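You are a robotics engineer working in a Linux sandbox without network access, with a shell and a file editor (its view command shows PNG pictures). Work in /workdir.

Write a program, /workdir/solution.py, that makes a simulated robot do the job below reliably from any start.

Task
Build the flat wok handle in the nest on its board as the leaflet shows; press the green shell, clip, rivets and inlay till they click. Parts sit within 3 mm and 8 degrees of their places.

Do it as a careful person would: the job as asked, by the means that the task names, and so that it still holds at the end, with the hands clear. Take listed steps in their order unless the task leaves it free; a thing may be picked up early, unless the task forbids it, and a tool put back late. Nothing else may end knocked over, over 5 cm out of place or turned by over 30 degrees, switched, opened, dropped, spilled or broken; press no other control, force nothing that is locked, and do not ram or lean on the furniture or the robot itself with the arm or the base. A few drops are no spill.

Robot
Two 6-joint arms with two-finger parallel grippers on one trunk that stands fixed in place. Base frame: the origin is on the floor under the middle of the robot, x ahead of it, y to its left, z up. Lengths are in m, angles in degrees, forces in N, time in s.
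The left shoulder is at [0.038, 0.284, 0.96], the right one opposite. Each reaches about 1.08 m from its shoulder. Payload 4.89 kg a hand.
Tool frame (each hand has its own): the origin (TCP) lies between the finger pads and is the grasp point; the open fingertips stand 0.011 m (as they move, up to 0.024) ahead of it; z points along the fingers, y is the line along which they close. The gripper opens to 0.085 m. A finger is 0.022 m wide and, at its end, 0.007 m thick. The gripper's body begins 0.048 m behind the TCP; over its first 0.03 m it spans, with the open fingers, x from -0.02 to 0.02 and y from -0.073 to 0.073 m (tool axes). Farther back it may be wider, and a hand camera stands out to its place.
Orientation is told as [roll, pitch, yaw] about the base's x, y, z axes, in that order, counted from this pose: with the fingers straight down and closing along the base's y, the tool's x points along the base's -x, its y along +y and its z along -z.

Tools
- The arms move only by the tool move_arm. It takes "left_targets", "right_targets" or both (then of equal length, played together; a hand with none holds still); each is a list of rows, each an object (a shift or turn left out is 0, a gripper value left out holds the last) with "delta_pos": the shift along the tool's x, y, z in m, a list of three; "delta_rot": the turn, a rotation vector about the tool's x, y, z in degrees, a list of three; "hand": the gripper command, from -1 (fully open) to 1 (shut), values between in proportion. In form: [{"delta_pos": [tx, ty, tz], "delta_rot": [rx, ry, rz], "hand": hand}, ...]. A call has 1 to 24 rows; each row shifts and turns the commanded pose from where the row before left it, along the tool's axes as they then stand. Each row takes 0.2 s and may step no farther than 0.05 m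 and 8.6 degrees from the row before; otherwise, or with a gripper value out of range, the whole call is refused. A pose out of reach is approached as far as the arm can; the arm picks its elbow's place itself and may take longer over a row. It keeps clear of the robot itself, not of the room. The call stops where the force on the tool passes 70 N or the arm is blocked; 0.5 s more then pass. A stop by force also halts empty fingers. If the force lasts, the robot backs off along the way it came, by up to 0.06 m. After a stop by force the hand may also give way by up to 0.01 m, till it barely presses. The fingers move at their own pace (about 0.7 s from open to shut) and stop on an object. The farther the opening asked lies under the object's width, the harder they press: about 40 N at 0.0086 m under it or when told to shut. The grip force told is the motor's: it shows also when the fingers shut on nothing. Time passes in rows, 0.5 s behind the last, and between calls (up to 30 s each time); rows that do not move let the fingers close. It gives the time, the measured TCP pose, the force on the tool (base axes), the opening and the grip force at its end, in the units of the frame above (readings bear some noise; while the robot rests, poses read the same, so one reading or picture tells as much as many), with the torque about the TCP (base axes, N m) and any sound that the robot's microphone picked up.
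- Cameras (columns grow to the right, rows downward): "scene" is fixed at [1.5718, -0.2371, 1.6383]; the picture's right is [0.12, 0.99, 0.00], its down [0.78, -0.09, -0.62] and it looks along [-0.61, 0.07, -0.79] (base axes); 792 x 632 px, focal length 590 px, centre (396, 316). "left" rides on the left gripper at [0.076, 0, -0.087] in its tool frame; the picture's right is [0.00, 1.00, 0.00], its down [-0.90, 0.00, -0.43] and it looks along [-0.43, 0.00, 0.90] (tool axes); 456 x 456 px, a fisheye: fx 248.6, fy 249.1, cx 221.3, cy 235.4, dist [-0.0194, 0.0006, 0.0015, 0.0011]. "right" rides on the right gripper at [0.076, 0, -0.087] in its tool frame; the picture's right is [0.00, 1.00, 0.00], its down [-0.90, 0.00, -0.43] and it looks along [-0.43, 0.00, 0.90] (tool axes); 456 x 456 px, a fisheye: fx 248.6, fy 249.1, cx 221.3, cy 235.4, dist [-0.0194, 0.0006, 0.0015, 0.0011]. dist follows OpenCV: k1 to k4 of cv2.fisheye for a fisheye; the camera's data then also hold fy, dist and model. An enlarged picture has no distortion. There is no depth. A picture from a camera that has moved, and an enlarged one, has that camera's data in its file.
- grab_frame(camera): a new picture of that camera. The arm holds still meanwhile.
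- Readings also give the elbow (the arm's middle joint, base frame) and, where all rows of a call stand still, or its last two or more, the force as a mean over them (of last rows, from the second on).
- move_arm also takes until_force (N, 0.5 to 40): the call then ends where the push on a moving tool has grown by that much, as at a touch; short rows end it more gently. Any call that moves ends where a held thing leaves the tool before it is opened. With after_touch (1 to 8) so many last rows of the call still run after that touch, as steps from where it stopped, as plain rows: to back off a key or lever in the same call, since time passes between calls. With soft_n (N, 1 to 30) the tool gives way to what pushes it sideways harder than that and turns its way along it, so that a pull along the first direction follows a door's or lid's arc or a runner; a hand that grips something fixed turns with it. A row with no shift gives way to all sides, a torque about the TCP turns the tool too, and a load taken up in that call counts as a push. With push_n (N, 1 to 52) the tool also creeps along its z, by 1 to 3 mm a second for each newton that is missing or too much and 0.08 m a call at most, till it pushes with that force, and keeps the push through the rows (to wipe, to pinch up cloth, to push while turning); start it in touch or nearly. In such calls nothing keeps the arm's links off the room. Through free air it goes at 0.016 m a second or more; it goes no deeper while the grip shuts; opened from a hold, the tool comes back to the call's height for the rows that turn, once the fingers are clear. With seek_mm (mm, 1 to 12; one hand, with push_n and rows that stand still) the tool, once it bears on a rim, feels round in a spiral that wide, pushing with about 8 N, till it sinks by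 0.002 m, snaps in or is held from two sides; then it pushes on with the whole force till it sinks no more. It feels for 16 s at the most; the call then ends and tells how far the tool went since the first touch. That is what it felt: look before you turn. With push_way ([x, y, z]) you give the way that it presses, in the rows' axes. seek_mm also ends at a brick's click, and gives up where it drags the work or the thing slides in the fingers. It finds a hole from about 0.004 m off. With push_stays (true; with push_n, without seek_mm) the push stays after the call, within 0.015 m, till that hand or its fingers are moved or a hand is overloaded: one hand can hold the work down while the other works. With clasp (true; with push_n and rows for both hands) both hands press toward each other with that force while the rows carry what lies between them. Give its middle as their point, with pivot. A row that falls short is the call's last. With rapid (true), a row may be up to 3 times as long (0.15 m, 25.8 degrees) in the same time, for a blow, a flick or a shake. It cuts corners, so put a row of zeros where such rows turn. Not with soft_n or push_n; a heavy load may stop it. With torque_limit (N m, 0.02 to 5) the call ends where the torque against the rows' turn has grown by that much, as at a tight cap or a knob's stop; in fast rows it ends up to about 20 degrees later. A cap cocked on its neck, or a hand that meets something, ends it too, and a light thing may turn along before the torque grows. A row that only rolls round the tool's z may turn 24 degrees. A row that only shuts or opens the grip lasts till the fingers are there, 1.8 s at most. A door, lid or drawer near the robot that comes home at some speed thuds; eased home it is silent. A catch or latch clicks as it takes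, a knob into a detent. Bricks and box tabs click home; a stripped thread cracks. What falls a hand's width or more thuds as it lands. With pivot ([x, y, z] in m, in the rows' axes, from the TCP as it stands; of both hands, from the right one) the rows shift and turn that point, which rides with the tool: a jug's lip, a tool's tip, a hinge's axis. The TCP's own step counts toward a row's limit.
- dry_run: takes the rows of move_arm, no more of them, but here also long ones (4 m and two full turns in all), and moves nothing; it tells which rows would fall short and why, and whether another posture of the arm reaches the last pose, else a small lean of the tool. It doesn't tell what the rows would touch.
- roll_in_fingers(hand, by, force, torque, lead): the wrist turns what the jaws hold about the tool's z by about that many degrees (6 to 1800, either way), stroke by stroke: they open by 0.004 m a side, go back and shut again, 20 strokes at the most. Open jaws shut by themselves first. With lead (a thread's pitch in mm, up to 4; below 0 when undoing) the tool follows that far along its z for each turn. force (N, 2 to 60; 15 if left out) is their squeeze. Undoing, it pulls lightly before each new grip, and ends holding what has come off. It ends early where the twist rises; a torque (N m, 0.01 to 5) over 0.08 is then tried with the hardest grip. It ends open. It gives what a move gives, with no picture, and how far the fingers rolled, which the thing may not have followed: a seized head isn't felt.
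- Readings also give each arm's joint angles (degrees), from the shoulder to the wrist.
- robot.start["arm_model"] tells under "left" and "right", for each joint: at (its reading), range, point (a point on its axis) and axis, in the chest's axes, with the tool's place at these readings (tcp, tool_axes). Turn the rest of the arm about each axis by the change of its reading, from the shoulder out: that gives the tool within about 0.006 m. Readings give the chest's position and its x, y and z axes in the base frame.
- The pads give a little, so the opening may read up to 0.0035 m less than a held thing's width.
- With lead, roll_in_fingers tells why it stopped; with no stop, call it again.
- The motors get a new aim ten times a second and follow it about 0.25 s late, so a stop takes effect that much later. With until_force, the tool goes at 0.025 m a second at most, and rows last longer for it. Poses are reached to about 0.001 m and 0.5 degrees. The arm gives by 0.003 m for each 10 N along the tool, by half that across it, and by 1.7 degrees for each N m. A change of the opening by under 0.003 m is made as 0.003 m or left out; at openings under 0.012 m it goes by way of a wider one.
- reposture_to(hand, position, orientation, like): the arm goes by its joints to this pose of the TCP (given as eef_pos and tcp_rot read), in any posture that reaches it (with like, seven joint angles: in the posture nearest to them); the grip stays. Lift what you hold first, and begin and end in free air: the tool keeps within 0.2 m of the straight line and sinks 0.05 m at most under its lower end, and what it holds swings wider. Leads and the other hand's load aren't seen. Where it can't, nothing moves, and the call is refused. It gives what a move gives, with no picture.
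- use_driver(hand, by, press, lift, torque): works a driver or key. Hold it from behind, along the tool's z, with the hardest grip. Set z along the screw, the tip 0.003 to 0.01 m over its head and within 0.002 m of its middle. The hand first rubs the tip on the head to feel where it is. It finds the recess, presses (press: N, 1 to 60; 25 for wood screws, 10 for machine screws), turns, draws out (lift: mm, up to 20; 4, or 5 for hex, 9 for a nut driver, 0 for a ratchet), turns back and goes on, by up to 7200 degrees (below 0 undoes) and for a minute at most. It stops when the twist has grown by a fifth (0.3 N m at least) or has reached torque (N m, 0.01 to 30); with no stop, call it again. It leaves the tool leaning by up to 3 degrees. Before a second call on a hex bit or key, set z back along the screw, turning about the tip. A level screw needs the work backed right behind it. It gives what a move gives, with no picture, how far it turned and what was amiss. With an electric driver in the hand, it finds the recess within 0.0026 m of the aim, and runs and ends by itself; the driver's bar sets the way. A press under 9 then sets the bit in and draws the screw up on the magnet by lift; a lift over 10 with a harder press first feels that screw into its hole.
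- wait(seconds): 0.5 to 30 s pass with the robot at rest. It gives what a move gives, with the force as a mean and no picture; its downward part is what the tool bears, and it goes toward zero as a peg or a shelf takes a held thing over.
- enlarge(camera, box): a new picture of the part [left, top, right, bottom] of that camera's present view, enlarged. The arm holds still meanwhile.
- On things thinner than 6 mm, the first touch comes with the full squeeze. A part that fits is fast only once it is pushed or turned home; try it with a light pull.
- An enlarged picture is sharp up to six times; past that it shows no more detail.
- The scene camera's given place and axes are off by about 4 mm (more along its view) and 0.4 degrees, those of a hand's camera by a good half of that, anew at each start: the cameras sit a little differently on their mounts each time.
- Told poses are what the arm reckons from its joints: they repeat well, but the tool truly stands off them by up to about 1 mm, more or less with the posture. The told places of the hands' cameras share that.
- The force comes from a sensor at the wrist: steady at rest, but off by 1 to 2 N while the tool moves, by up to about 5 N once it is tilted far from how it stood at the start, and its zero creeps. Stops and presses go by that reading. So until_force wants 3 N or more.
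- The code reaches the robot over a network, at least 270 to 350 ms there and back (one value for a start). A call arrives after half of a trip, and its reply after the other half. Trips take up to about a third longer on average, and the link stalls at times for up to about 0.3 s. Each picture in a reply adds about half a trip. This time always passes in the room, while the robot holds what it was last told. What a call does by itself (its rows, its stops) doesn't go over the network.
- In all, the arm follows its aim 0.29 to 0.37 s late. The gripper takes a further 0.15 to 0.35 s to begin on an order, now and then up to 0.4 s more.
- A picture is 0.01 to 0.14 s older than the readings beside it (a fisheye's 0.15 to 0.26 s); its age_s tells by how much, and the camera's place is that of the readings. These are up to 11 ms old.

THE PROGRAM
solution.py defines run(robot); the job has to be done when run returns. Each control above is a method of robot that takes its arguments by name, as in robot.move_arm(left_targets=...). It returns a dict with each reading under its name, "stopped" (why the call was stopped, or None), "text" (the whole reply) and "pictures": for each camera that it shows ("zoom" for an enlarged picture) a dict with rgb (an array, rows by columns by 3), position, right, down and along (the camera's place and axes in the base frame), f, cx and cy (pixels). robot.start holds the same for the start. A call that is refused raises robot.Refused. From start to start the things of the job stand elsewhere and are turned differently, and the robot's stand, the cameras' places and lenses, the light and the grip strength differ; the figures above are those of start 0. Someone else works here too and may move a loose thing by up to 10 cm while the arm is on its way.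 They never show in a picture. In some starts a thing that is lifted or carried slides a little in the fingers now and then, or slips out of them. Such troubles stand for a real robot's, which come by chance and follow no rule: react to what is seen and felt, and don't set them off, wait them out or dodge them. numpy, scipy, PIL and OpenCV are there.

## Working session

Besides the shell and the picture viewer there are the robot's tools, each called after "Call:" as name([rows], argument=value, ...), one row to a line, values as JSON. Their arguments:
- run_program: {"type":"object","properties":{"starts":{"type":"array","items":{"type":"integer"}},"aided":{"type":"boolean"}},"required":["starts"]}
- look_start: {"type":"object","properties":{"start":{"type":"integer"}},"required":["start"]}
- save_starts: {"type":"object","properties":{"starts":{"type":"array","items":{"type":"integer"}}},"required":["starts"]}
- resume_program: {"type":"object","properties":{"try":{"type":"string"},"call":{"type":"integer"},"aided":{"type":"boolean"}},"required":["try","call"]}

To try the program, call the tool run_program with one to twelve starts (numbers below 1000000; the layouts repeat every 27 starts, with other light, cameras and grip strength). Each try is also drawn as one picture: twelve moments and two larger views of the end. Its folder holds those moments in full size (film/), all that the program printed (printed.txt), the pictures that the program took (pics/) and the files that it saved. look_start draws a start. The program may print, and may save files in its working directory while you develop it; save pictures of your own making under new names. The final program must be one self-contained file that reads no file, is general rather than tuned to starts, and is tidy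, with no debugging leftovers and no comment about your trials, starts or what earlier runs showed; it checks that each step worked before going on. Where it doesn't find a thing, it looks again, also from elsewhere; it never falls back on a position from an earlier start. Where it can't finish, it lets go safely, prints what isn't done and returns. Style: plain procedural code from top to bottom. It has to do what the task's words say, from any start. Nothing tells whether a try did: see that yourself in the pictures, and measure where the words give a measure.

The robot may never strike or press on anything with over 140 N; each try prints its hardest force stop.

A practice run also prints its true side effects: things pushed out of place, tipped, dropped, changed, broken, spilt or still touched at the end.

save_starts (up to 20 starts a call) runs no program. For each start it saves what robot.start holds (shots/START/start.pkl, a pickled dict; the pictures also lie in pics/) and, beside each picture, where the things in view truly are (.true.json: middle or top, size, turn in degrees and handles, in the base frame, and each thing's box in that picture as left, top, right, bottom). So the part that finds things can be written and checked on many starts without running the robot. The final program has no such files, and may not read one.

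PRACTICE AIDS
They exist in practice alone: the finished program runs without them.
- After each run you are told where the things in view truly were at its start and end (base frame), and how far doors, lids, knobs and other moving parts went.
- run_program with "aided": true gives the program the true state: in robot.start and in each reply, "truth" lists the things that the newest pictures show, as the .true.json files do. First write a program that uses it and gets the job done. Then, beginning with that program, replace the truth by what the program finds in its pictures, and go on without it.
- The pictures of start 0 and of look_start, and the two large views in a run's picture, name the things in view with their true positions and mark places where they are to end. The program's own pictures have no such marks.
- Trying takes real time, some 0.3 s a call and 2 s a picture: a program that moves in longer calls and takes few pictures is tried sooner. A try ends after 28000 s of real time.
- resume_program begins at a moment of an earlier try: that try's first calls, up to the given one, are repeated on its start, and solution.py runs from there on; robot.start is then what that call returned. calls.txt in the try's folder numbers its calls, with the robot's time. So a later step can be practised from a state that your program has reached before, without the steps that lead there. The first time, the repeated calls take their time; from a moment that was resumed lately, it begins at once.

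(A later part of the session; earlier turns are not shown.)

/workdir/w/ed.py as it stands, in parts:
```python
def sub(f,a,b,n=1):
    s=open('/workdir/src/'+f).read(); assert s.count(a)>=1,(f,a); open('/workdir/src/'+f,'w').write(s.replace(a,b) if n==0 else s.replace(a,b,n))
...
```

```bash
cd /workdir; cat src/h_work.py
```

```text
# ---------------------------------------------------------------- the steps of the leaflet

# Each part's place on the lower shell, in the leaflet's order.
PLACES = {'tang': shift(-63.3, 0, 4.1), 'white': shift(-50.8, 0, 12.75), 'balance': shift(7.2, 0, 11.1),
          'liner': shift(66.1, 0, 13.7), 'green': shift(0, 0, 9), 'clip': shift(-76.8, 0, 14.4),
          'rivet 1': shift(-64.05, 0, 23.4), 'rivet 2': shift(-38.05, 0, 23.4), 'inlay': shift(13, 0, 26.4)}
TITLES = {'tang': 'bracket tang', 'white': 'white heat block', 'balance': 'balance block', 'liner': 'brass hole liner',
          'green': 'green upper shell', 'clip': 'steel neck clip', 'rivet 1': 'first rivet', 'rivet 2': 'second rivet',
          'inlay': 'red grip inlay'}
# How far above its place a part can first meet something, and from where on it is surely guided.
ENTRY = {'tang': (10.5, 6), 'white': (7.6, 4), 'balance': (4.5, 2.2), 'liner': (4.5, 2.2), 'green': (9.5, 4),
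         'clip': (20, 10), 'rivet': (8, 3), 'inlay': (2, 2.5)}
# The height over its origin at which a part is pressed.
PRESSED_AT = {'green': 14.4, 'clip': 10.9, 'rivet': 6.65, 'inlay': 3}
# How far above its place a part that clicks may be let go.
LET_GO_ABOVE = {'green': 1, 'clip': 1, 'rivet': 3, 'inlay': 1.5}
STAND_OFF, SHELL_WIDTH = 45, 36


def place_of(name):
    return STATE['poses']['lower'] @ PLACES[name]


def held_pose(hand):
    return STATE['aim'][hand] @ STATE['load']['pose']


def screened(views, name):
    """The views, with what the other parts and the load hide left out."""
    things = [(kind_of(other), T) for other, T in others_than(name).items()]
    if STATE['load'] is not None and STATE['load']['name'] != name:
        things.append((STATE['load']['kind'], held_pose(STATE['load']['hand'])))
    centre = STATE['poses'][name][:3, 3]
    screens = [planes @ inv(T) - [0, 0, 0, 0.4 * (kind != 'lower')] for kind, T in things
               if np.linalg.norm(T[:3, 3] - centre) < 160 and kind not in ('lower', 'green') for planes in MODELS[kind]['planes']]
    screens += [planes @ inv(T) for kind, T in things if kind == 'green' for planes in MODELS[kind]['planes'][:1]]
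    return [dict(view, screens=view['screens'] + screens) for view in views]


def refit_handle(views, play):
    """Finds the handle within about play mm, as it is loose in its nest; gives the views lined up with it."""
    base = 'green' if 'green' in STATE['done'] else 'lower'
    model, old, clear = MODELS[base], STATE['poses'][base], screened(views, base)
    spread = np.array([play, max(play, 1.5), 0.1, 0.1, 0.1, max(play / 4, 0.6)])
    T, score = settle(model, old, clear, spread, tries=int(3 + play))
    if score < 0.2:
        return views
    T, mended = fit(model, T, clear, stiffness_of(T, spread), (1, 0.7, 0.5), old, 0.5 if len(views) > 1 else 0.01)
    move = on_level(T) @ inv(on_level(old))
    for name in ['lower'] + STATE['done']:
        STATE['poses'][name] = move @ STATE['poses'][name]
    return [dict(view, told=lined_up['told']) for view, lined_up in zip(views, mended)]


def over_handle(name):
    x, y, _ = apply(inv(STATE['poses']['lower']), middle_of(kind_of(name), STATE['poses'][name]))
    return abs(x) < 95 and abs(y) < 22


def close_views(name):
    """Two close views of where the part is thought to be; where that is on the handle, the handle is found anew."""
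    kind = kind_of(name)
    centre, views, of_handle = middle_of(kind, STATE['poses'][name]), [], []
    stations = [(-0.45, -0.35, 1), (0.45, -0.35, 1)]
    hand = min(SIDE, key=lambda hand: 3 * (hand != STATE['busy']) + sum(
        min(viewpoint(hand, centre, STATE['board'][:3, :3] @ toward, 190)[1], 20) for toward in stations))
    for toward in stations:
        look_from(hand, centre, toward, 190)
        views.append(take_view(hand, apply(STATE['poses'][name], MODELS[kind]['vertices']), 28))
        if over_handle(name) and kind != 'green':
            of_handle.append(take_view(hand, apply(STATE['poses']['lower'], SHELL_BOX), 14))
    if not of_handle:
        return views
    refit_handle(of_handle, 6)
    return refit_handle(views, 0.7)


def confirm(name, again=True):
    """Looks closely where the part is thought to be, and says whether it is there; one that is well off is looked at again."""
    kind, views = kind_of(name), close_views(name)
    T = expected = STATE['poses'][name]
    if over_handle(name):
        views = screened(views, name)
        starts = [T, min(alike(kind, place_of(name)), key=lambda pose: np.abs(pose - T)[:3, :3].max())]
        T, score = best_of(settle(MODELS[kind], start, views, (3, 3, 4, 6, 6, 5)) for start in starts)
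        if score < FOUND[kind] + 0.05:
            T, score = best_of([(T, score + 0.03)] + search_handle(name, views))
    else:
        middle = on_board(middle_of(kind, T))[:2]
        T, score = examine(kind, T, views, 4, 10)
        if kind in ROUND or score < FOUND[kind] + 0.05:
            T, score = best_of([(T, score)] + search(name, views, middle - 25, middle + 25))
    if score < FOUND[kind] * (0.75 if over_handle(name) else 1):
        return False
    STATE['poses'][name] = T
    if again and np.linalg.norm(middle_of(kind, T) - middle_of(kind, expected)) > 12:
        return confirm(name, False)
    return True


def locate(name):
    """Finds the part's exact pose: where it was last seen, else near there, on the handle or anywhere on the bench."""
    areas = [(BENCH_LOW, BENCH_HIGH, stations) for stations in STATIONS]
    areas += [(FAR_LOW, np.array([-60, FAR_HIGH[1]]), STATIONS[0]), (np.array([-80, FAR_LOW[1]]), FAR_HIGH, STATIONS[1])]
    areas.insert(1, 'handle')
    if name in STATE['poses']:
        if confirm(name):
            return
        on_handle = over_handle(name)
        middle = on_board(middle_of(kind_of(name), STATE['poses'].pop(name)))[:2]
        areas = [(middle - 120, middle + 120, STATIONS[0])] + ['handle'] * on_handle + areas
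    for area in areas:
        if area == 'handle':
            fits = search_handle(name, handle_views())
        else:
            fits = search(name, bench_views(*area), *area[:2])
        for T, score in fits[:2]:
            STATE['poses'][name] = T
            if score > 0.2 and confirm(name):
                return
            del STATE['poses'][name]
    raise Missing('it was not found')


def creep(hand, goal, force, slow):
    """Moves straight to the goal, slowly over the last so many mm, till something is touched; gives the mm left."""
    start = STATE['aim'][hand]
    way = start[:3, 3] - goal[:3, 3]
    length = np.linalg.norm(way)
    stops = np.linspace(min(slow, length), 0, int(min(slow, length) / 1.2) + 2)
    poses = [shift(*left * unit(way)) @ goal for left in stops[int(slow >= length):]]
    if follow(hand, poses, 12, until_force=force):
        return 0
    return float((STATE['aim'][hand][:3, 3] - goal[:3, 3]) @ unit(way))


def nudge(hand, way):
    return follow(hand, [shift(*way) @ STATE['aim'][hand]])


def still_held():
    load = STATE['load']
    return not load['lost'] and (load['width'] < 6 or jaw_gap(load['hand']) > load['width'] - 4.5)


def let_go(hand, opening):
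    """Opens the fingers, notes where the load was left, and backs away from it."""
    load = STATE['load']
    if load is not None:
        STATE['poses'][load['name']] = held_pose(hand)
        if not still_held() and not over_handle(load['name']):
            STATE['poses'][load['name']] = dropped(load['kind'], levelled(load['kind'], held_pose(hand))[0])
        STATE['load'] = None
    set_opening(hand, opening)
    nudge(hand, 35 * unit(Z - STATE['aim'][hand][:3, 2]))


def pick_up(name, plan):
    """Takes the part as planned, after a last look from just above it."""
    hand, kind = plan['hand'], kind_of(name)
    model, grip = MODELS[kind], plan['aside'] @ plan['grip']
    set_opening(hand, plan['opening'])
    travel(hand, plan['from'] @ grip @ shift(0, 0, -STAND_OFF))
    views = screened([take_view(hand, apply(plan['from'], model['vertices']), 10)], name)
    T, score = settle(model, plan['from'], views, (2.2, 2.2, 0.8, 0.3, 0.3, 2))
    STATE['tried'].append(plan['from'] @ grip)
    if score < 0.45 * FOUND[kind] or np.linalg.norm(T[:3, 3] - plan['from'][:3, 3]) > 4:
        raise Trouble('it is no longer where it was seen')
    STATE['poses'][name] = T
    follow(hand, [T @ grip @ shift(0, 0, -STAND_OFF + 12)])
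    left = creep(hand, T @ grip, 5, 9)
    if left > 3:
        raise Trouble('a finger met something on its way down')
    if STATE['reading']['stopped']:
        nudge(hand, (0.8 + tip_ahead(plan['width']) - tip_ahead(plan['opening'])) * Z)
        left += 1
    set_opening(hand, max(plan['width'] - 9, 0))
    pose = inv(plan['grip'] @ shift(0, 0, -left))
    STATE['load'] = {'name': name, 'kind': kind, 'hand': hand, 'width': plan['width'], 'pose': pose, 'gripped': pose,
                     'taken at': STATE['aim'][hand], 'opening': plan['opening'], 'lost': False}
    del STATE['poses'][name]
    if not still_held() or jaw_gap(hand) > plan['width'] + 3 or not nudge(hand, 14 * Z):
        raise Trouble('the fingers did not get hold of it')
    STATE['tried'].pop()


def refit_load(view):
    """Finds how the load sits in the fingers; it has slid in them only if it shows elsewhere in the picture."""
    load = STATE['load']
    model, tool = MODELS[load['kind']], STATE['aim'][load['hand']]
    gripped, tilt = tool @ load['gripped'], 0.5 if load['kind'] == 'rivet' else 3
    T, score = settle(model, gripped, [view], (2, 0.3, 0.4, 0.5, tilt, 0.5), tool)
    slid, better = settle(model, gripped, [view], (2.5, 0.5, 6, 1, 4 * tilt, 1), tool, tries=14)
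    before, after = (apply(pose, model['vertices']) for pose in (gripped, slid))
    in_sight = np.linalg.norm(cross(after - before, unit(before - camera_pose(view)[:3, 3])), axis=1).max()
    if better > score + 0.07 and in_sight > 1.5:
        T, score, load['gripped'] = slid, better, inv(tool) @ slid
    if score < 0.2:
        raise Trouble('it is not seen in the fingers')
    load['pose'] = inv(tool) @ T


def tool_for(goal):
    """The tool's pose that has the load at the goal pose, if the arm stays clear of the bench there."""
    load = STATE['load']
    tool = goal @ inv(load['pose'])
    if arm_clearance(load['hand'], tool, FIXED_MAP) < 3:
        raise Trouble('it has turned too far in the fingers')
    return tool


def bring(goal, height):
    """Carries the load to so many mm over the goal pose, and looks at both."""
    load = STATE['load']
    hand, vertices = load['hand'], MODELS[load['kind']]['vertices']
    travel(hand, shift(0, 0, height) @ goal @ inv(load['pose']))
    view = take_view(hand, np.vstack([apply(held_pose(hand), vertices), apply(goal, vertices)]), 18)
    refit_load(view)
    return view


def set_down(plan):
    """Puts the load down on the board, for a better grasp."""
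    hand = plan['hand']
    bring(plan['to'], 25)
    above = tool_for(shift(0, 0, 15) @ plan['to'])
    follow(hand, [above])
    creep(hand, shift(0, 0, -18) @ above, 4, 10)
    let_go(hand, plan['opening'])


def look_past_load(hand):
    """Sees where the handle is from beside it, for a load that hides it from above."""
    shell, above = STATE['poses']['lower'], shift(0, 0, 75) @ place_of(STATE['load']['name']) @ inv(STATE['load']['pose'])
    tools = np.array([above @ shift(back, side, 0) for back in (-25, 0) for side in (60, -60)])
    costs = solve_arm(hand, tools)['cost'] + [0, 0.1, 1, 1.1]
    if np.isfinite(costs.min()):
        travel(hand, tools[np.argmin(costs)])
        refit_handle([take_view(hand, apply(shell, SHELL_BOX), 5)], 6)


def line_up(place):
    """Brings the load to a pose in the handle's frame, by what the camera shows of both."""
    load = STATE['load']
    hand = load['hand']
    wanted = tool_for(STATE['poses']['lower'] @ place)
    follow(hand, [shift(0, 0, max(STATE['aim'][hand][2, 3] - wanted[2, 3], 0)) @ wanted, wanted])
    for _ in range(3):
        view = take_view(hand, apply(held_pose(hand), MODELS[load['kind']]['vertices']), 22)
        refit_load(view)
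        if load['kind'] != 'green':
            refit_handle([view], 0.7)
        goal = STATE['poses']['lower'] @ place
        if is_near(held_pose(hand), goal, 2.5, 0.8):
            error = (goal - held_pose(hand))[:3, 3] * [1, 1, 0]
            if np.abs(error).max() > 0.55:
                nudge(hand, np.round(error))
            return
        follow(hand, [tool_for(goal)])


def lower_load(hand, level):
    """Lowers the load till it touches, 1 mm under that level at most; gives how far above the level it is."""
    height = held_pose(hand)[2, 3] - level
    return creep(hand, shift(0, 0, -height - 1) @ STATE['aim'][hand], 7, height + 1) - 1


def feel_for_seat(hand, level):
    """Lets the load, which bears on a rim, feel round for its way in; gives how far above the level it ends."""
    before = held_pose(hand)[2, 3] - level
    send(hand, [{}] * 2, push_n=9, seek_mm=3, push_way=(-STATE['aim'][hand][2, :3]).tolist())
    STATE['aim'][hand] = tool_pose(hand)
    left = held_pose(hand)[2, 3] - level
    return lower_load(hand, level) if 2.5 < left < before - 5 else left


def insert(name, plan):
    """Lowers the load into its place on the handle."""
    hand, kind = plan['hand'], kind_of(name)
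    entry, guided = ENTRY[kind]
    place = inv(STATE['poses']['lower']) @ plan['to']
    if kind == 'green':
        look_past_load(hand)
        travel(hand, shift(0, 0, entry + 25) @ STATE['poses']['lower'] @ place @ inv(STATE['load']['pose']))
    else:
        refit_handle([bring(plan['to'], entry + 25)], 1.5)
    for dx, dy in ((0, 0), (0, 1), (0, -1), (1.2, 0), (-1.2, 0)):
        line_up(shift(dx, dy, entry + 4) @ place)
        left = lower_load(hand, plan['to'][2, 3])
        if guided <= left < entry + 3 and still_held():
            left = feel_for_seat(hand, plan['to'][2, 3])
        if not still_held():
            raise Trouble('it slipped out of the fingers')
        if left < guided:
            return let_go(hand, plan['release'])
        nudge(hand, max(entry + 4 - left, 2) * Z)
    raise Trouble('it does not go into its place')


def spare_spots(name):
    """Places on the board (its frame) with much room round them."""
    free = np.abs(survey_map(others_than(name))['exact']) < 0.5
    room = cv2.distanceTransform(np.uint8(free), cv2.DIST_L2, 3)
    x, y = np.indices(room.shape) + MAP_CORNER[:, None, None]
    score = np.minimum(room, RADIUS[kind_of(name)] + 35) - 0.03 * np.hypot(x, y + 10)
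    return [np.r_[cell + MAP_CORNER, 0] for cell in peaks(np.where(free, score, -np.inf), 2, 50)]


def spare_poses(name):
    """Lists of poses on the board from which the part is easier to grip, the best list first.

    A rivet gives the fingers a deep hold for setting it upright only where it lies on its rim and its tip.
    """
    kind, spots = kind_of(name), spare_spots(name)
    sideways = [rest for rest, _ in USUAL_RESTS[kind] + OTHER_RESTS[kind] if abs(rest[2, 2]) < 0.75]
    best, others = ([turn(Y, 68)], [turn(Y, 94), turn(Y, 115)]) if kind == 'rivet' else ([np.eye(4)], sideways)
    best, others = ([lowered_to(kind, STATE['board'] @ shift(*spot) @ turn(Z, heading) @ rest @ shift(*-MIDDLE[kind]), 0) @ spin
                     for spot in spots for heading in range(0, 360, 30) for rest in rests
                     for spin in (np.eye(4), HALF_TURN)[:1 + (kind in ROUND)]] for rests in (best, others))
    handy = [[T for T in poses if T[2, 2] > 0.9 or angle_between(T[:3, 2] * [1, 1, 0], -X) < 62] for poses in (best, others)]
    return [handy[0], best, handy[1], others] if kind == 'rivet' else [best, handy[1], others]


def drag(name):
    """Draws a part that cannot be gripped to where it has more room, with the shut fingertips on its top."""
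    kind, maps = kind_of(name), survey_map(others_than(name))
    points = apply(STATE['poses'][name], MODELS[kind]['edges'][:, :3])
    top, bottom = points[points[:, 2] > points[:, 2].max() - 1].mean(0), on_board(points)[:, 2].min()
    room = cv2.distanceTransform(np.uint8((maps['exact'] < bottom + 2) & (maps['exact'] > -20)), cv2.DIST_L2, 3)
    gains = [(min(map_at(room, points + 5 * way).min(), 4) + min(map_at(room, points + 14 * way).min(), 12)
              - 0.1 * np.linalg.norm(on_board(top + 14 * way)[:2]), way) for way in circle(0, 0, 0, 1)]
    way = max(gains, key=lambda gain: gain[0])[1]
    start, stroke = (top - 4 * way, 16 * way) if kind in ROUND else (top, 25 * way)
    tools, tip = VIEW_AXES.copy(), box(-11, 11, -6.5, 6.5, tip_ahead(0), tip_ahead(0))
    for tool in tools:
        corners = apply(tool, tip)
        tool[:3, 3] = start - corners[corners[:, 2] < corners[:, 2].min() + 1].mean(0)
    own = (angle_between(tools[:, :3, 2], -Z) / 15) ** 2 + 3 * (tools[:, :3, 1] @ way) ** 2
    costs = np.array([solve_arm(hand, tools)['cost'] + own + (hand != STATE['busy']) for hand in SIDE])
    for h, i in zip(*np.unravel_index(np.argsort(costs, None)[:np.isfinite(costs).sum()], costs.shape)):
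        hand, ends = list(SIDE)[h], (tools[i], shift(*stroke) @ tools[i])
        if all(heights_above(maps['near'], apply(T, hand_points(0)[0])).min() > 0.8 and body_cost(hand, T, 0, maps) < 9 for T in ends):
            break
    else:
        raise Trouble('there is no way to grip it')
    set_opening(hand, 0)
    travel(hand, shift(0, 0, 14) @ tools[i])
    creep(hand, shift(0, 0, -2) @ tools[i], 3, 10)
    follow(hand, [shift(*stroke) @ STATE['aim'][hand]], 2, push_n=4)
    STATE['aim'][hand] = tool_pose(hand)
    STATE['poses'][name] = shift(*stroke * (0.5 if kind in ROUND else 1)) @ STATE['poses'][name]
    nudge(hand, 30 * Z)


def move_part(name, limit):
    """Takes the part to its place, or else to where it can be gripped well for that, by a way that costs under the limit."""
    kind, best = kind_of(name), None
    aims = [(-1, alike(kind, place_of(name)), LET_GO_ABOVE.get(kind, 0.3))]
    aims += [(rank, goals, 1) for rank, goals in enumerate(spare_poses(name))]
    for (rank, goals, short), aside in product(aims, (0, 3.7 if kind in ROUND else 1.2)):
        toll = (8 + 4 * rank + 15 * (rank >= STATE['detour']) if rank >= 0 else 0) + 6 * (aside > 0)
        plan = choose_grasp(name, goals, short, aside, min(limit - toll, 35)) if toll < limit else None
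        if plan is not None:
            best, limit = dict(plan, rank=rank), plan['cost'] + toll
    if best is None:
        return drag(name)
    pick_up(name, best)
    if best['rank'] < 0:
        return insert(name, best)
    set_down(best)
    STATE['detour'] = best['rank']


def misfit(name):
    """How far the part is from its place: sideways and upward (mm), and turned (degrees)."""
    kind, T, place = kind_of(name), STATE['poses'][name], place_of(name)
    off = middle_of(kind, T) - middle_of(kind, place)
    turned = angle_between(T[:3, 2], place[:3, 2])
    if kind not in ROUND:
        turned = min(np.degrees(np.linalg.norm(to_twist(inv(pose) @ T)[3:])) for pose in alike(kind, place))
    return np.hypot(*off[:2]), off[2], turned


def square_up():
    """Pinches both shells at the neck, so that the green one lies flush on the lower one and the clip will fit."""
    maps = survey_map({name: T for name, T in STATE['poses'].items() if not over_handle(name)})
    tools = np.array([STATE['poses']['lower'] @ shift(x, 0, 3 + tip_ahead(SHELL_WIDTH)) @ DOWN for x in (-58, -48, -68)])
    costs, rooms = finger_costs(tools, finger_outlines(SHELL_WIDTH), maps, PICK_COSTS)
    costs = costs + reach_costs(tools, 10) + np.array([hand != STATE['busy'] for hand in SIDE])[:, None, None]
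    if np.isfinite(costs.min()):
        h, flip, i = np.unravel_index(np.argmin(costs), costs.shape)
        hand, tool, opening = list(SIDE)[h], tools[i] @ turn(Z, 180 * flip), SHELL_WIDTH + 2 * rooms[i]
        set_opening(hand, opening)
        travel(hand, shift(0, 0, 35) @ tool)
        if creep(hand, tool, 5, 24) < 2.5:
            set_opening(hand, SHELL_WIDTH - 9)
        let_go(hand, opening)


def press(name):
    """Presses the part home with the shut fingertips, harder if it does not click.

    The arm strays outward as it gives under the load, so the push leans a little toward the shoulder.
    """
    kind = kind_of(name)
    if kind == 'green':
        square_up()
    top = apply(STATE['poses'][name], PRESSED_AT[kind] * Z)
    heading = STATE['poses']['lower'][:3, :3]
    tools = np.array([shift(*top) @ frame(*heading.T, np.zeros(3)) @ turn(Z, yaw) @ DOWN @ shift(0, 0, -tip_ahead(0))
                      for yaw in ((0, 180) if kind in ('green', 'inlay') else (0, 90, 180, 270))])
    costs = {(hand, i): cost + (hand != STATE['busy']) + np.abs(solve_arm(hand, tools[i])['angles'][3]) / 200
             for hand in SIDE for i, cost in enumerate(solve_arm(hand, tools)['cost'])}
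    hand, i = min(costs, key=costs.get)
    set_opening(hand, 0)
    travel(hand, shift(0, 0, 14) @ tools[i])
    creep(hand, shift(0, 0, -4) @ tools[i], 4, 10)
    way = unit(0.12 * unit((STATE['shoulder'][hand] - top) * [1, 1, 0]) - Z) @ tools[i, :3, :3]
    for force in (24, 38):
        if not STATE['clicked']:
            send(hand, [{}] * 8, push_n=force, push_way=way.tolist())
    STATE['aim'][hand] = tool_pose(hand)
    nudge(hand, 30 * Z)


def put_back(load):
    """Lowers the load till it rests: where it was taken, else on a free spot of the board, else where it is."""
    hand, taken = load['hand'], load['taken at']
    part = taken @ load['pose']
    middle = middle_of(load['kind'], part)
    spots = [lowered_to(load['kind'], shift(*apply(STATE['board'], spot) - middle) @ part, 0) for spot in spare_spots(load['name'])]
    for rest in [part] + spots:
        try:
            travel(hand, shift(0, 0, 20) @ rest @ inv(load['pose']))
        except Trouble:
            if not still_held():
                return
            continue
        creep(hand, shift(0, 0, -2) @ rest @ inv(load['pose']), 4, 12)
        return
    creep(hand, shift(0, 0, BENCH_HEIGHT - held_pose(hand)[2, 3] - 20) @ STATE['aim'][hand], 4, 0)


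def recover():
    """Brings the busy hand back to free air, with its load put down."""
    hand, load = STATE['busy'], STATE['load']
    if hand is None:
        return
    if load is not None and still_held() and not is_near(STATE['aim'][hand], load['taken at'], 3, 3):
        put_back(load)
    let_go(hand, STATE['opening'][hand] if load is None else load['opening'])


def fit_part(name):
    """Does one step of the leaflet, and sees that it is done."""
    kind, presses, troubles, misses = kind_of(name), 0, 0, 0
    STATE.update(clicked=False, tried=[], detour=np.inf)
    for attempt in range(16):
        try:
            if troubles == 2:
                troubles = 0
                survey([other for other in PLACES if other not in STATE['done'] + [name]])
            locate(name)
            sideways, upward, turned = misfit(name)
            if STATE['clicked'] and sideways < 8 and upward < 4 and turned < 12:
                return
            STATE['clicked'] = False
            if kind not in PRESSED_AT and sideways < 2.2 and upward < 1.5 and turned < 5:
                return
            if kind in PRESSED_AT and sideways < 2.2 and upward < 7 and turned < 8 and presses < 2:
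                presses += 1
                press(name)
            else:
                presses = 0
                move_part(name, 32 if attempt % 3 < 2 else 60)
        except Trouble as trouble:
            print('The %s: %s.' % (TITLES[name], trouble))
            troubles, misses = troubles + 1, misses + isinstance(trouble, Missing)
            recover()
            if misses == 3:
                break
    raise Trouble('the %s could not be fitted' % TITLES[name])


def note_done(name):
    """From the green shell on, the handle is known by that shell, which hides the lower one."""
    STATE['done'].append(name)
    if name == 'green':
        STATE['poses']['lower'] = on_level(STATE['poses']['green'])
        STATE['poses']['green'] = place_of('green')


def run(robot):
    begin(robot)
    try:
        park('left')
        far_view = find_shell()
        calibrate('left', [])
        set_board(calibrate('right', [far_view]))
        survey(PLACES)
        for name in PLACES:
            fit_part(name)
            note_done(name)
    except Trouble as trouble:
        print('Stopped: %s. Not done: %s.' % (trouble, ', '.join(TITLES[name] for name in PLACES if name not in STATE['done'])))
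        recover()
    if STATE['busy'] is not None:
        try:
            park(STATE['busy'])
        except Trouble:
            nudge(STATE['busy'], 100 * Z)
```

```bash
cd /workdir; cat w/dbg.py; cat w/mk.sh w/lg.sh w/sum.sh w/ed.py w/show.py; ls; ls runs 2>/dev/null | tail
```

```text
# ---- development hooks
import pickle as _pk, time as _tm, re as _re, resource as _rs, traceback as _tb
np.set_printoptions(precision=2, suppress=True, linewidth=200)
cv2.setNumThreads(1)
_V, _t0, _out = [], _tm.time(), open('log.txt', 'w')
_print = print
def print(*a, **k):
    _print(*a, **k)
    if not k: _print('[%4.0f 0 0 v0] !!' % STATE['reading']['clock'], *a, file=_out)
def _log(*a): print('[%4.0f %4.0f %3.0f v%d]' % (STATE['reading']['clock'], _tm.time() - _t0, _tm.process_time(), len(_V)), *a, file=_out, flush=True)
def _f(v): return '(' + ' '.join('%.1f' % x for x in np.ravel(v)) + ')'
def _tw(T):
    t = to_twist(T); return _f(t[:3]) + _f(np.degrees(t[3:]))
def _wrap(name, after=None, before=None):
    old = globals()[name]
    def new(*a, **k):
        s = before(*a, **k) if before else None
        r = old(*a, **k)
        if after: after(r, s, *a, **k)
        return r
    globals()[name] = new
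def _snap(): return {'poses': dict(STATE['poses']), 'load': STATE['load'] and dict(STATE['load']), 'aim': dict(STATE['aim']), 'done': list(STATE['done'])}
def _view(v, s, hand, *a):
    _V.append({'png': cv2.imencode('.png', v['rgb'])[1], **{k: v[k] for k in ('camera', 'told', 'f', 'centre', 'screens')}, 'by': _tb.extract_stack()[-3].name, 'before': _snap(), 'fits': [], 'gap': jaw_gap(hand)})
    v['id'] = len(_V) - 1
_wrap('take_view', _view)
def _settled(r, s, model, T, views, *a, **k):
    kind = [n for n, m in MODELS.items() if m is model]
    for v in views:
        if kind and 'id' in v: _V[v['id']]['fits'].append((kind[0], r[0], r[1]))
_wrap('settle', _settled)
_wrap('adjust_mount', lambda r, s, hand, *a: _log('mount', hand, _tw(MOUNT[hand]), 'shell', _f(r[0][:3, 3]), 'score %.2f' % r[1]))
_wrap('survey', lambda r, s, n: _log('survey', {k: _f(on_board(T[:3, 3])) for k, T in STATE['poses'].items()}))
def _best(kind, first): return max([f[2] for v in _V[first:] for f in v['fits'] if f[0] == kind] + [0])
_wrap('confirm', lambda r, s, n, *a: _log('confirm', n, r, '%.2f' % _best(kind_of(n), s), ('misfit ' + _f(misfit(n)) + _f(apply(inv(place_of(n)), STATE['poses'][n][:3, 3]))) if over_handle(n) else _f(on_board(middle_of(kind_of(n), STATE['poses'][n]))) + ' tilt %.0f' % angle_between(STATE['poses'][n][:3, 2], Z)), lambda n, *a: len(_V))
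_wrap('choose_grasp', lambda p, s, n, g, *a: p and _log('plan', n, len(g), a[1], p and '%s cost %.1f w %.0f+%.1f/%.1f lean %.0f>%.0f grip %s' % (p['hand'], p['cost'], p['width'], (p['opening'] - p['width']) / 2, (p['release'] - p['width']) / 2, angle_between((p['from'] @ p['grip'])[:3, 2], -Z), angle_between((p['to'] @ p['grip'])[:3, 2], -Z), _f(inv(p['grip'])[:3, 3]))))
_wrap('creep', lambda r, s, hand, *a: _log('  creep left %.1f' % r, 'F', _f(wrist_force(hand)), 'gap %.1f' % jaw_gap(hand)))
_wrap('pick_up', lambda r, s, n, p: _log('  picked gap %.1f' % jaw_gap(p['hand']), 'seen %.2f' % _V[-1]['fits'][-1][2], 'off', _f(_V[-1]['fits'][-1][1][:3, 3] - p['from'][:3, 3])))
_wrap('refit_load', lambda r, s, v: _log('  load', _f([f[2] * 10 for f in _V[-1]['fits'][-2:]]), 'moved', _f(STATE['load']['pose'][:3, 3] - s[:3, 3]), _f(np.degrees(to_twist(STATE['load']['pose'] @ inv(s))[3:])), 'SLID' * (STATE['load']['gripped'] is not s)), lambda v: STATE['load']['gripped'])
_wrap('square_up', lambda r, s: _log('squared'))
_wrap('refit_handle', lambda r, s, v, p: _log('  whole' * (p > 2), '  handle %.2f' % _V[v[-1]['id']]['fits'][-1][2], _f(apply(inv(s), STATE['poses']['lower'][:3, 3])[:2]), '%.2f' % np.degrees(to_twist(inv(s) @ STATE['poses']['lower'])[5])), lambda v, p: STATE['poses']['lower'])
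_wrap('feel_for_seat', lambda r, s, h, l: _log('  seek moved', _f(apply(inv(STATE['poses']['lower']), STATE['aim'][h][:3, 3]) - s), STATE['reading']['text'].split('\n')[0][:0]), lambda h, l: apply(inv(STATE['poses']['lower']), STATE['aim'][h][:3, 3]))
_wrap('drag', lambda r, s, n: _log('DRAG', n))
_wrap('press', lambda r, s, n: _log('press', n, STATE['clicked']))
_known = _re.compile(r'^(clock|left|right|chest|hardest press)')
def _sent(r, s, hand, rows, **o):
    extra = [l for l in r['text'].split('\n') if l and not _known.match(l)]
    if r['stopped'] or extra: _log('    >', {k: v for k, v in o.items() if k != 'push_way'}, r['stopped'] and r['stopped'].replace('the force on the tool changed by as much as was asked', 'touch')[:60], [l[:200] for l in extra if l != r['stopped']], 'F', _f(wrist_force(hand)))
    elif 'push_n' in o: _log('    push', o['push_n'], _f(tool_pose(hand)[:3, 3]), 'F', _f(wrist_force(hand)))
_wrap('send', _sent)
_wrap('fit_part', lambda r, s, n: _log('DONE', n))
_line_up, _spoilt = line_up, set()
def line_up(place):
    _line_up(place)
    n = STATE['load']['name']
    if INJECT and n in INJECT and n not in _spoilt:
        _spoilt.add(n); _log('INJECT', n); nudge(STATE['load']['hand'], STATE['board'][:3, :3] @ INJECT[n])
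INJECT = {}
_wrap('search_handle', lambda r, s, n, v: _log('ON HANDLE', n, [(_f(apply(inv(STATE['poses']['lower']), middle_of(kind_of(n), T))), '%.0f' % angle_between(T[:3, 2], Z), '%.2f' % c) for T, c in r[:3]]))
_bring, _rng, DROPS = bring, np.random.default_rng(), 0.5
def bring(goal, height):
    view = _bring(goal, height)
    L = STATE['load']; n = L['name']
    if n != 'tang' and ('d', n) not in _spoilt and np.linalg.norm(goal[:3, 3] - place_of(n)[:3, 3]) < 3:
        _spoilt.add(('d', n))
        if _rng.random() < DROPS:
            way = _rng.uniform(-1, 1, 3) * [25, 16, 0]; _log('DROP', n, _f(way))
            nudge(L['hand'], STATE['board'][:3, :3] @ way + 8 * Z); set_opening(L['hand'], L['width'] + 8); L['lost'] = True
            raise Trouble('dropped on purpose')
    return view
_run = run
def run(robot):
    if int(robot.start['right_eef_pos'][0] * 1e4 + .5) % 2: INJECT.clear()
    try: _run(robot)
    finally:
        _pk.dump({'V': _V, 'mount': MOUNT, 'wood': WOOD, 'board': STATE['board'], 'end': _snap()}, open('dbg.pkl', 'wb'))
        _print('done', len(STATE['done']))
        _log('end', 'done', len(STATE['done']), 'rss', _rs.getrusage(0).ru_maxrss // 1024)
#!/bin/bash
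# usage: mk.sh [extra files]
cd /workdir; cat src/[a-z]_*.py "$@" > solution.py; python -c "import ast;ast.parse(open('solution.py').read())"; wc -l solution.py
#!/bin/bash
# lg.sh RUN from to  (clock range)
f=$(ls -d /workdir/runs/$1*)/log.txt; [ -f $f ] || f=$(ls -d /workdir/runs/$1*)/printed.txt
awk -v a=${2:-0} -v b=${3:-99999} '/^\[/{s=$0; sub(/^\[ */,"",s); split(s,p," "); t=p[1]+0} t>=a && t<=b' $f | sed -E 's/^\[ *([0-9]+) +[0-9]+ +[0-9]+ (v[0-9]+)\]/\1 \2/; s/stopped in row ([0-9]+) \((left|right) hand\): touch; the commanded pose now? */touch/; s/\{.until_force.: [0-9]+\} //; s/ \[\]//; s/-0\.0/0/g; s/ 0\.0/ 0/g' | cut -c1-${W:-170}
#!/bin/bash
for d in /workdir/runs/$1*; do f=$d/log.txt; echo $(basename $d) $(tail -1 $f | grep -o "done [0-9]*") snaps $(grep -c "heard: snap" $f) $(grep -o "heard: [a-z, ]*" $f | grep -v "heard: snap$" | tr '\n' ' ') presses $(grep -c "\] press" $f) seeks $(grep -c "seek moved" $f) slid $(grep -c SLID $f) lost $(grep -c "left the tool" $f) drag $(grep -c DRAG $f) $(grep -o "[a-z ]*leant[a-z ]*" $f); done
def sub(f,a,b,n=1):
    s=open('/workdir/src/'+f).read(); assert s.count(a)>=1,(f,a); open('/workdir/src/'+f,'w').write(s.replace(a,b) if n==0 else s.replace(a,b,n))
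def rep(f,start,end,new):
    s=open('/workdir/src/'+f).read(); a=s.index(start); b=s.index(end,a) if end else len(s); open('/workdir/src/'+f,'w').write(s[:a]+new+s[b:])
exec(open('/workdir/w/env.py').read())
def dbg(run):
    global D
    D=pickle.load(open(glob.glob(f'/workdir/runs/{run}*/dbg.pkl')[0],'rb')); begin(R0)
    MOUNT.update(D['mount']); WOOD.update(D['wood']); STATE['board']=D['board']; return D
def V(i):
    o=D['V'][i]; t=o['told']
    v=make_view({'rgb':cv2.imdecode(o['png'],1),'right':t[:3,0],'down':t[:3,1],'along':t[:3,2],'position':t[:3,3]/1000,'f':o['f'],'cx':o['centre'][0]+.5,'cy':o['centre'][1]+.5},o['camera'])
    v['screens']=o['screens']; return v
def restore(i):
    b=D['V'][i]['before']; STATE.update(poses=dict(b['poses']),load=b['load'] and dict(b['load']),aim=dict(b['aim']),done=list(b['done']))
if __name__=='__main__':
    dbg(sys.argv[1]); ids=[]
    for a in sys.argv[2].split(','):
        ids+=range(int(a.split('-')[0]),int(a.split('-')[-1])+1)
    size=int(sys.argv[3]) if len(sys.argv)>3 else 390; raw=len(sys.argv)>4
    ims=[]
    for i in ids:
        if i>=len(D['V']): break
        o=D['V'][i]; best={}
        for k,T,s in o['fits']:
            if s>best.get(k,(0,-1))[1]: best[k]=(T,s)
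        im=overlay(V(i),[] if raw else [(k,T) for k,(T,s) in best.items()],1.5 if size<500 else 2)
        cv2.putText(im,f"{i} {o['by']} "+' '.join(f'{k[:2]}{s:.2f}' for k,(T,s) in best.items()),(4,26),0,.9,(255,0,0),2); ims.append(im)
    sheet(ims,max(1,min(len(ids),1600//size)),'/workdir/w/a.png',size)
new
pics
runs
shots
solution.py
src
src_r13
src_r15
start0
w
017_start203
018_start107
018_start118
018_start216
018_start217
018_start219
018_start220
018_start222
018_start223
018_start224
```

```bash
cd /workdir; python - <<'E'
exec(open('w/ed.py').read())
sub('h_work.py',"    return abs(x) < 95 and abs(y) < 22","    return bool(abs(x) < 95 and abs(y) < 22)")
E
w/mk.sh; w/sum.sh 018; grep -n "DROP\|DRAG\|!!" runs/018_start118/log.txt | cut -c1-150
```

```text
1875 solution.py
018_start107 done 5 snaps 1 presses 1 seeks 0 slid 0 lost 0 drag 0
018_start118 done 1 snaps 0 presses 0 seeks 0 slid 0 lost 0 drag 2
018_start216 done 7 snaps 3 presses 3 seeks 0 slid 1 lost 1 drag 0
018_start217 done 1 snaps 0 presses 0 seeks 0 slid 0 lost 0 drag 2
018_start219 done 5 snaps 1 heard: thud, thud presses 1 seeks 1 slid 0 lost 0 drag 0
018_start220 done 9 snaps 5 presses 4 seeks 3 slid 2 lost 0 drag 0
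018_start222 done 7 snaps 3 presses 3 seeks 1 slid 1 lost 0 drag 0
018_start223 done 9 snaps 5 presses 5 seeks 9 slid 5 lost 1 drag 0
018_start224 done 7 snaps 3 heard: thud presses 3 seeks 0 slid 0 lost 0 drag 0
22:[ 155  259  48 v35] DROP white (17.5 -7.5 0.0)
23:[ 158 0 0 v0] !! The white heat block: dropped on purpose.
32:[ 196  322  60 v43] DRAG white
36:[ 201 0 0 v0] !! The white heat block: there is no way to grip it.
44:[ 270  450 101 v63] DRAG white
```

```bash
cd /workdir; W=200 w/lg.sh 018_start118 | awk '/DROP/{p=1} p' | head -90
```

```text
155 v35 DROP white (17.5 -7.5 0)
158 v0 !! The white heat block: dropped on purpose.
166 v39   whole   handle 0.48 (0.2 0.1) -0.29
166 v39    handle 0.43 (0 0.1) 01
173 v43   whole   handle 0.51 (0.3 -0.3) 0.15
173 v43    handle 0.51 (-0.3 0.1) 0.11
173 v43 confirm white True 0.57 misfit (1.8 -9.4 7.2)(-1.3 -1.2 -9.4)
173 v43 confirm white True 0.57 misfit (1.8 -9.4 7.2)(-1.3 -1.2 -9.4)
192 v43   creep left 0 F (-0.4 -0.6 1.0) gap 0
195 v43     push 4 (749.0 -15.4 791.8) F (-0.6 -7.7 6.9)
196 v43 DRAG white
201 v47   whole   handle 03 (0.0 0) 00
201 v47    handle 03 (0.0 0) 00
201 v47 confirm white True 0.59 misfit (20.8 -8.5 6.8)(-13.6 15.8 -8.5)
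201 v0 !! The white heat block: there is no way to grip it.
220 v59 survey {'lower': '(125.7 -44.7 0)', 'tang': '(62.2 -44.9 4.6)', 'white': '(61.3 -29.1 4.3)', 'inlay': '(-185.7 -57.7 11.3)', 'green': '(38.6 77.0 0)', 'liner': '(-102.8 -124.1 0.7)', 'rivet 1'
250 v63   whole   handle 02 (0.0 0) 00
250 v63    handle 02 (0.0 0) 00
250 v63 confirm white True 0.65 misfit (20.5 -10.5 4.6)(-12.2 16.5 -10.5)
265 v63     > touch[] F (-2.1 -0.6 0.5)
265 v63   creep left 1.1 F (-2.1 -0.6 0.5) gap 0
269 v63     push 4 (763.2 0 791.9) F (1.8 -5.1 3.8)
270 v63 DRAG white
274 v65 confirm white False 0.47 (41.1 -15.8 2.3) tilt 5
274 v65 end done 1 rss 405
```

```bash
cd /workdir; python w/show.py 018_start118 35-38,43-46 390; ls runs/018_start118 runs/018_start118/film; cat src/a_geom.py | head -150
```

```text
runs/018_start118:
calls.txt
dbg.pkl
film
film.png
log.txt
pics
printed.txt
solution.py

runs/018_start118/film:
00_0s.png
01_17s.png
02_37s.png
03_52s.png
04_65s.png
05_104s.png
06_125s.png
07_143s.png
08_159s.png
09_185s.png
10_247s.png
11_275s.png
from itertools import product

import cv2
import numpy as np
from scipy.spatial import ConvexHull
from scipy.spatial.transform import Rotation

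X, Y, Z = np.eye(3)


# ---------------------------------------------------------------- poses (4 x 4, in mm)

def unit(v):
    return v / (np.linalg.norm(v, axis=-1, keepdims=True) + 1e-12)


def dot(a, b):
    return (a * b).sum(-1)


def cross(a, b):
    return a[..., [1, 2, 0]] * b[..., [2, 0, 1]] - a[..., [2, 0, 1]] * b[..., [1, 2, 0]]


def turn(axis, degrees):
    T = np.eye(4)
    T[:3, :3] = cv2.Rodrigues(np.radians(degrees) * unit(np.array(axis, float)))[0]
    return T


def shift(x, y, z):
    T = np.eye(4)
    T[:3, 3] = x, y, z
    return T


def frame(x, y, z, origin):
    T = np.eye(4)
    T[:3] = np.transpose([x, y, z, origin])
    return T


def inv(T):
    return np.linalg.inv(T)


def apply(T, points):
    return np.asarray(points) @ T[:3, :3].T + T[:3, 3]


def from_twist(t):
    T = shift(*t[:3])
    T[:3, :3] = cv2.Rodrigues(np.array(t[3:], float))[0]
    return T


def to_twist(T):
    return np.r_[T[:3, 3], Rotation.from_matrix(T[:3, :3]).as_rotvec()]


def is_near(A, B, mm, degrees):
    step = to_twist(inv(A) @ B)
    return np.linalg.norm(step[:3]) < mm and np.degrees(np.linalg.norm(step[3:])) < degrees


def angle_between(a, b):
    return np.degrees(np.arccos(np.clip(unit(a) @ unit(b), -1, 1)))


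# ---------------------------------------------------------------- shapes

def box(x0, x1, y0, y1, z0, z1):
    return np.array([[x, y, z] for x in (x0, x1) for y in (y0, y1) for z in (z0, z1)], float)


def prism(outline, z0, z1):
    return np.array([[x, y, z] for x, y in outline for z in (z0, z1)], float)


def circle(x, y, z, radius, count=24):
    a = np.arange(count) * 2 * np.pi / count
    return np.c_[x + radius * np.cos(a), y + radius * np.sin(a), np.full(count, z)]


def lathe(x, y, profile):
    return np.vstack([circle(x, y, z, radius) for radius, z in profile])


def rounded(x0, x1, half, r0, r1, steps):
    """Outline of a rectangle whose corners at x0 and x1 have the radii r0 and r1."""
    a = np.linspace(0, np.pi / 2, steps + 1)
    side = np.vstack([np.c_[x0 + r0 - r0 * np.cos(a), half - r0 + r0 * np.sin(a)],
                      np.c_[x1 - r1 + r1 * np.sin(a), half - r1 + r1 * np.cos(a)]])
    return np.vstack([side, side[::-1] * [1, -1]])


def planes_of(vertices):
    return np.unique(np.round(ConvexHull(vertices).equations, 6), axis=0)


def distance_to(solids, points):
    """How far the points lie outside the nearest of the convex solids (below 0: inside)."""
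    return np.min([(points @ planes[:, :3].T + planes[:, 3]).max(-1) for planes in solids], axis=0)


def make_model(colour, solids, lines=(), spacing=1.5, plain=()):
    """Edge samples of convex solids (vertices, edge radius) and of closed lines on faces (points, normal).

    The plain solids take up room and hide edges, but show none of their own.
    """
    edges = []
    for vertices, radius in solids:
        hull = ConvexHull(vertices)
        for i, (simplex, around) in enumerate(zip(hull.simplices, hull.neighbors)):
            for k, j in enumerate(around):
                n1, n2 = hull.equations[i, :3], hull.equations[j, :3]
                if i < j and n1 @ n2 < 0.9999:
                    a, b = vertices[np.delete(simplex, k)]
                    edges.append((a, b, n1, n2, radius, n1 @ n2 < 0.8, True))
    for points, normal in lines:
        edges += [(a, b, normal, normal, 0, True, False) for a, b in zip(points, np.roll(points, 1, 0))]
    rows, corners = [], []
    for a, b, n1, n2, radius, crease, outline in edges:
        length = np.linalg.norm(b - a)
        count = int(np.ceil(length / spacing))
        core = radius * (n1 + n2) / (1 + n1 @ n2)
        for t in (np.arange(count) + 0.5) / count:
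            corners.append(a + t * (b - a))
            rows.append(np.r_[corners[-1] - core, unit(b - a), n1, n2, radius, length / count, crease, outline])
    rows, corners = np.array(rows), np.array(corners)
    bodies = [vertices for vertices, _ in solids] + list(plain)
    planes = [planes_of(vertices) for vertices in bodies]
    n1, n2 = rows[:, 6:9], rows[:, 9:12]
    covered = np.minimum(distance_to(planes, corners + 0.1 * n1 - 0.03 * n2),
                         distance_to(planes, corners + 0.1 * n2 - 0.03 * n1)) < 0
    flush = covered & (distance_to(planes, corners + 0.1 * (n1 + n2)) > 0)
    return {'colour': colour, 'edges': rows[~flush], 'solids': bodies, 'planes': planes,
            'own planes': planes[:len(solids)], 'vertices': np.vstack([vertices for vertices, _ in solids]), 'seen from': {}}


def hidden(points, eye, solids):
    """Which of the points are behind one of the convex solids, seen from the eye."""
    out, columns = np.zeros(len(points), bool), np.float32(np.c_[points, np.ones(len(points))].T)
    for planes in solids:
        start, end = np.float32(planes) @ columns + np.float32(0.08), np.float32(planes[:, :3] @ eye + planes[:, 3])
        front = end > 0
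        near = (start[front] <= 0).all(0)
        if near.any():
            start = start[:, near]
            t = start / (start - end[:, None] + np.float32(1e-6))
```

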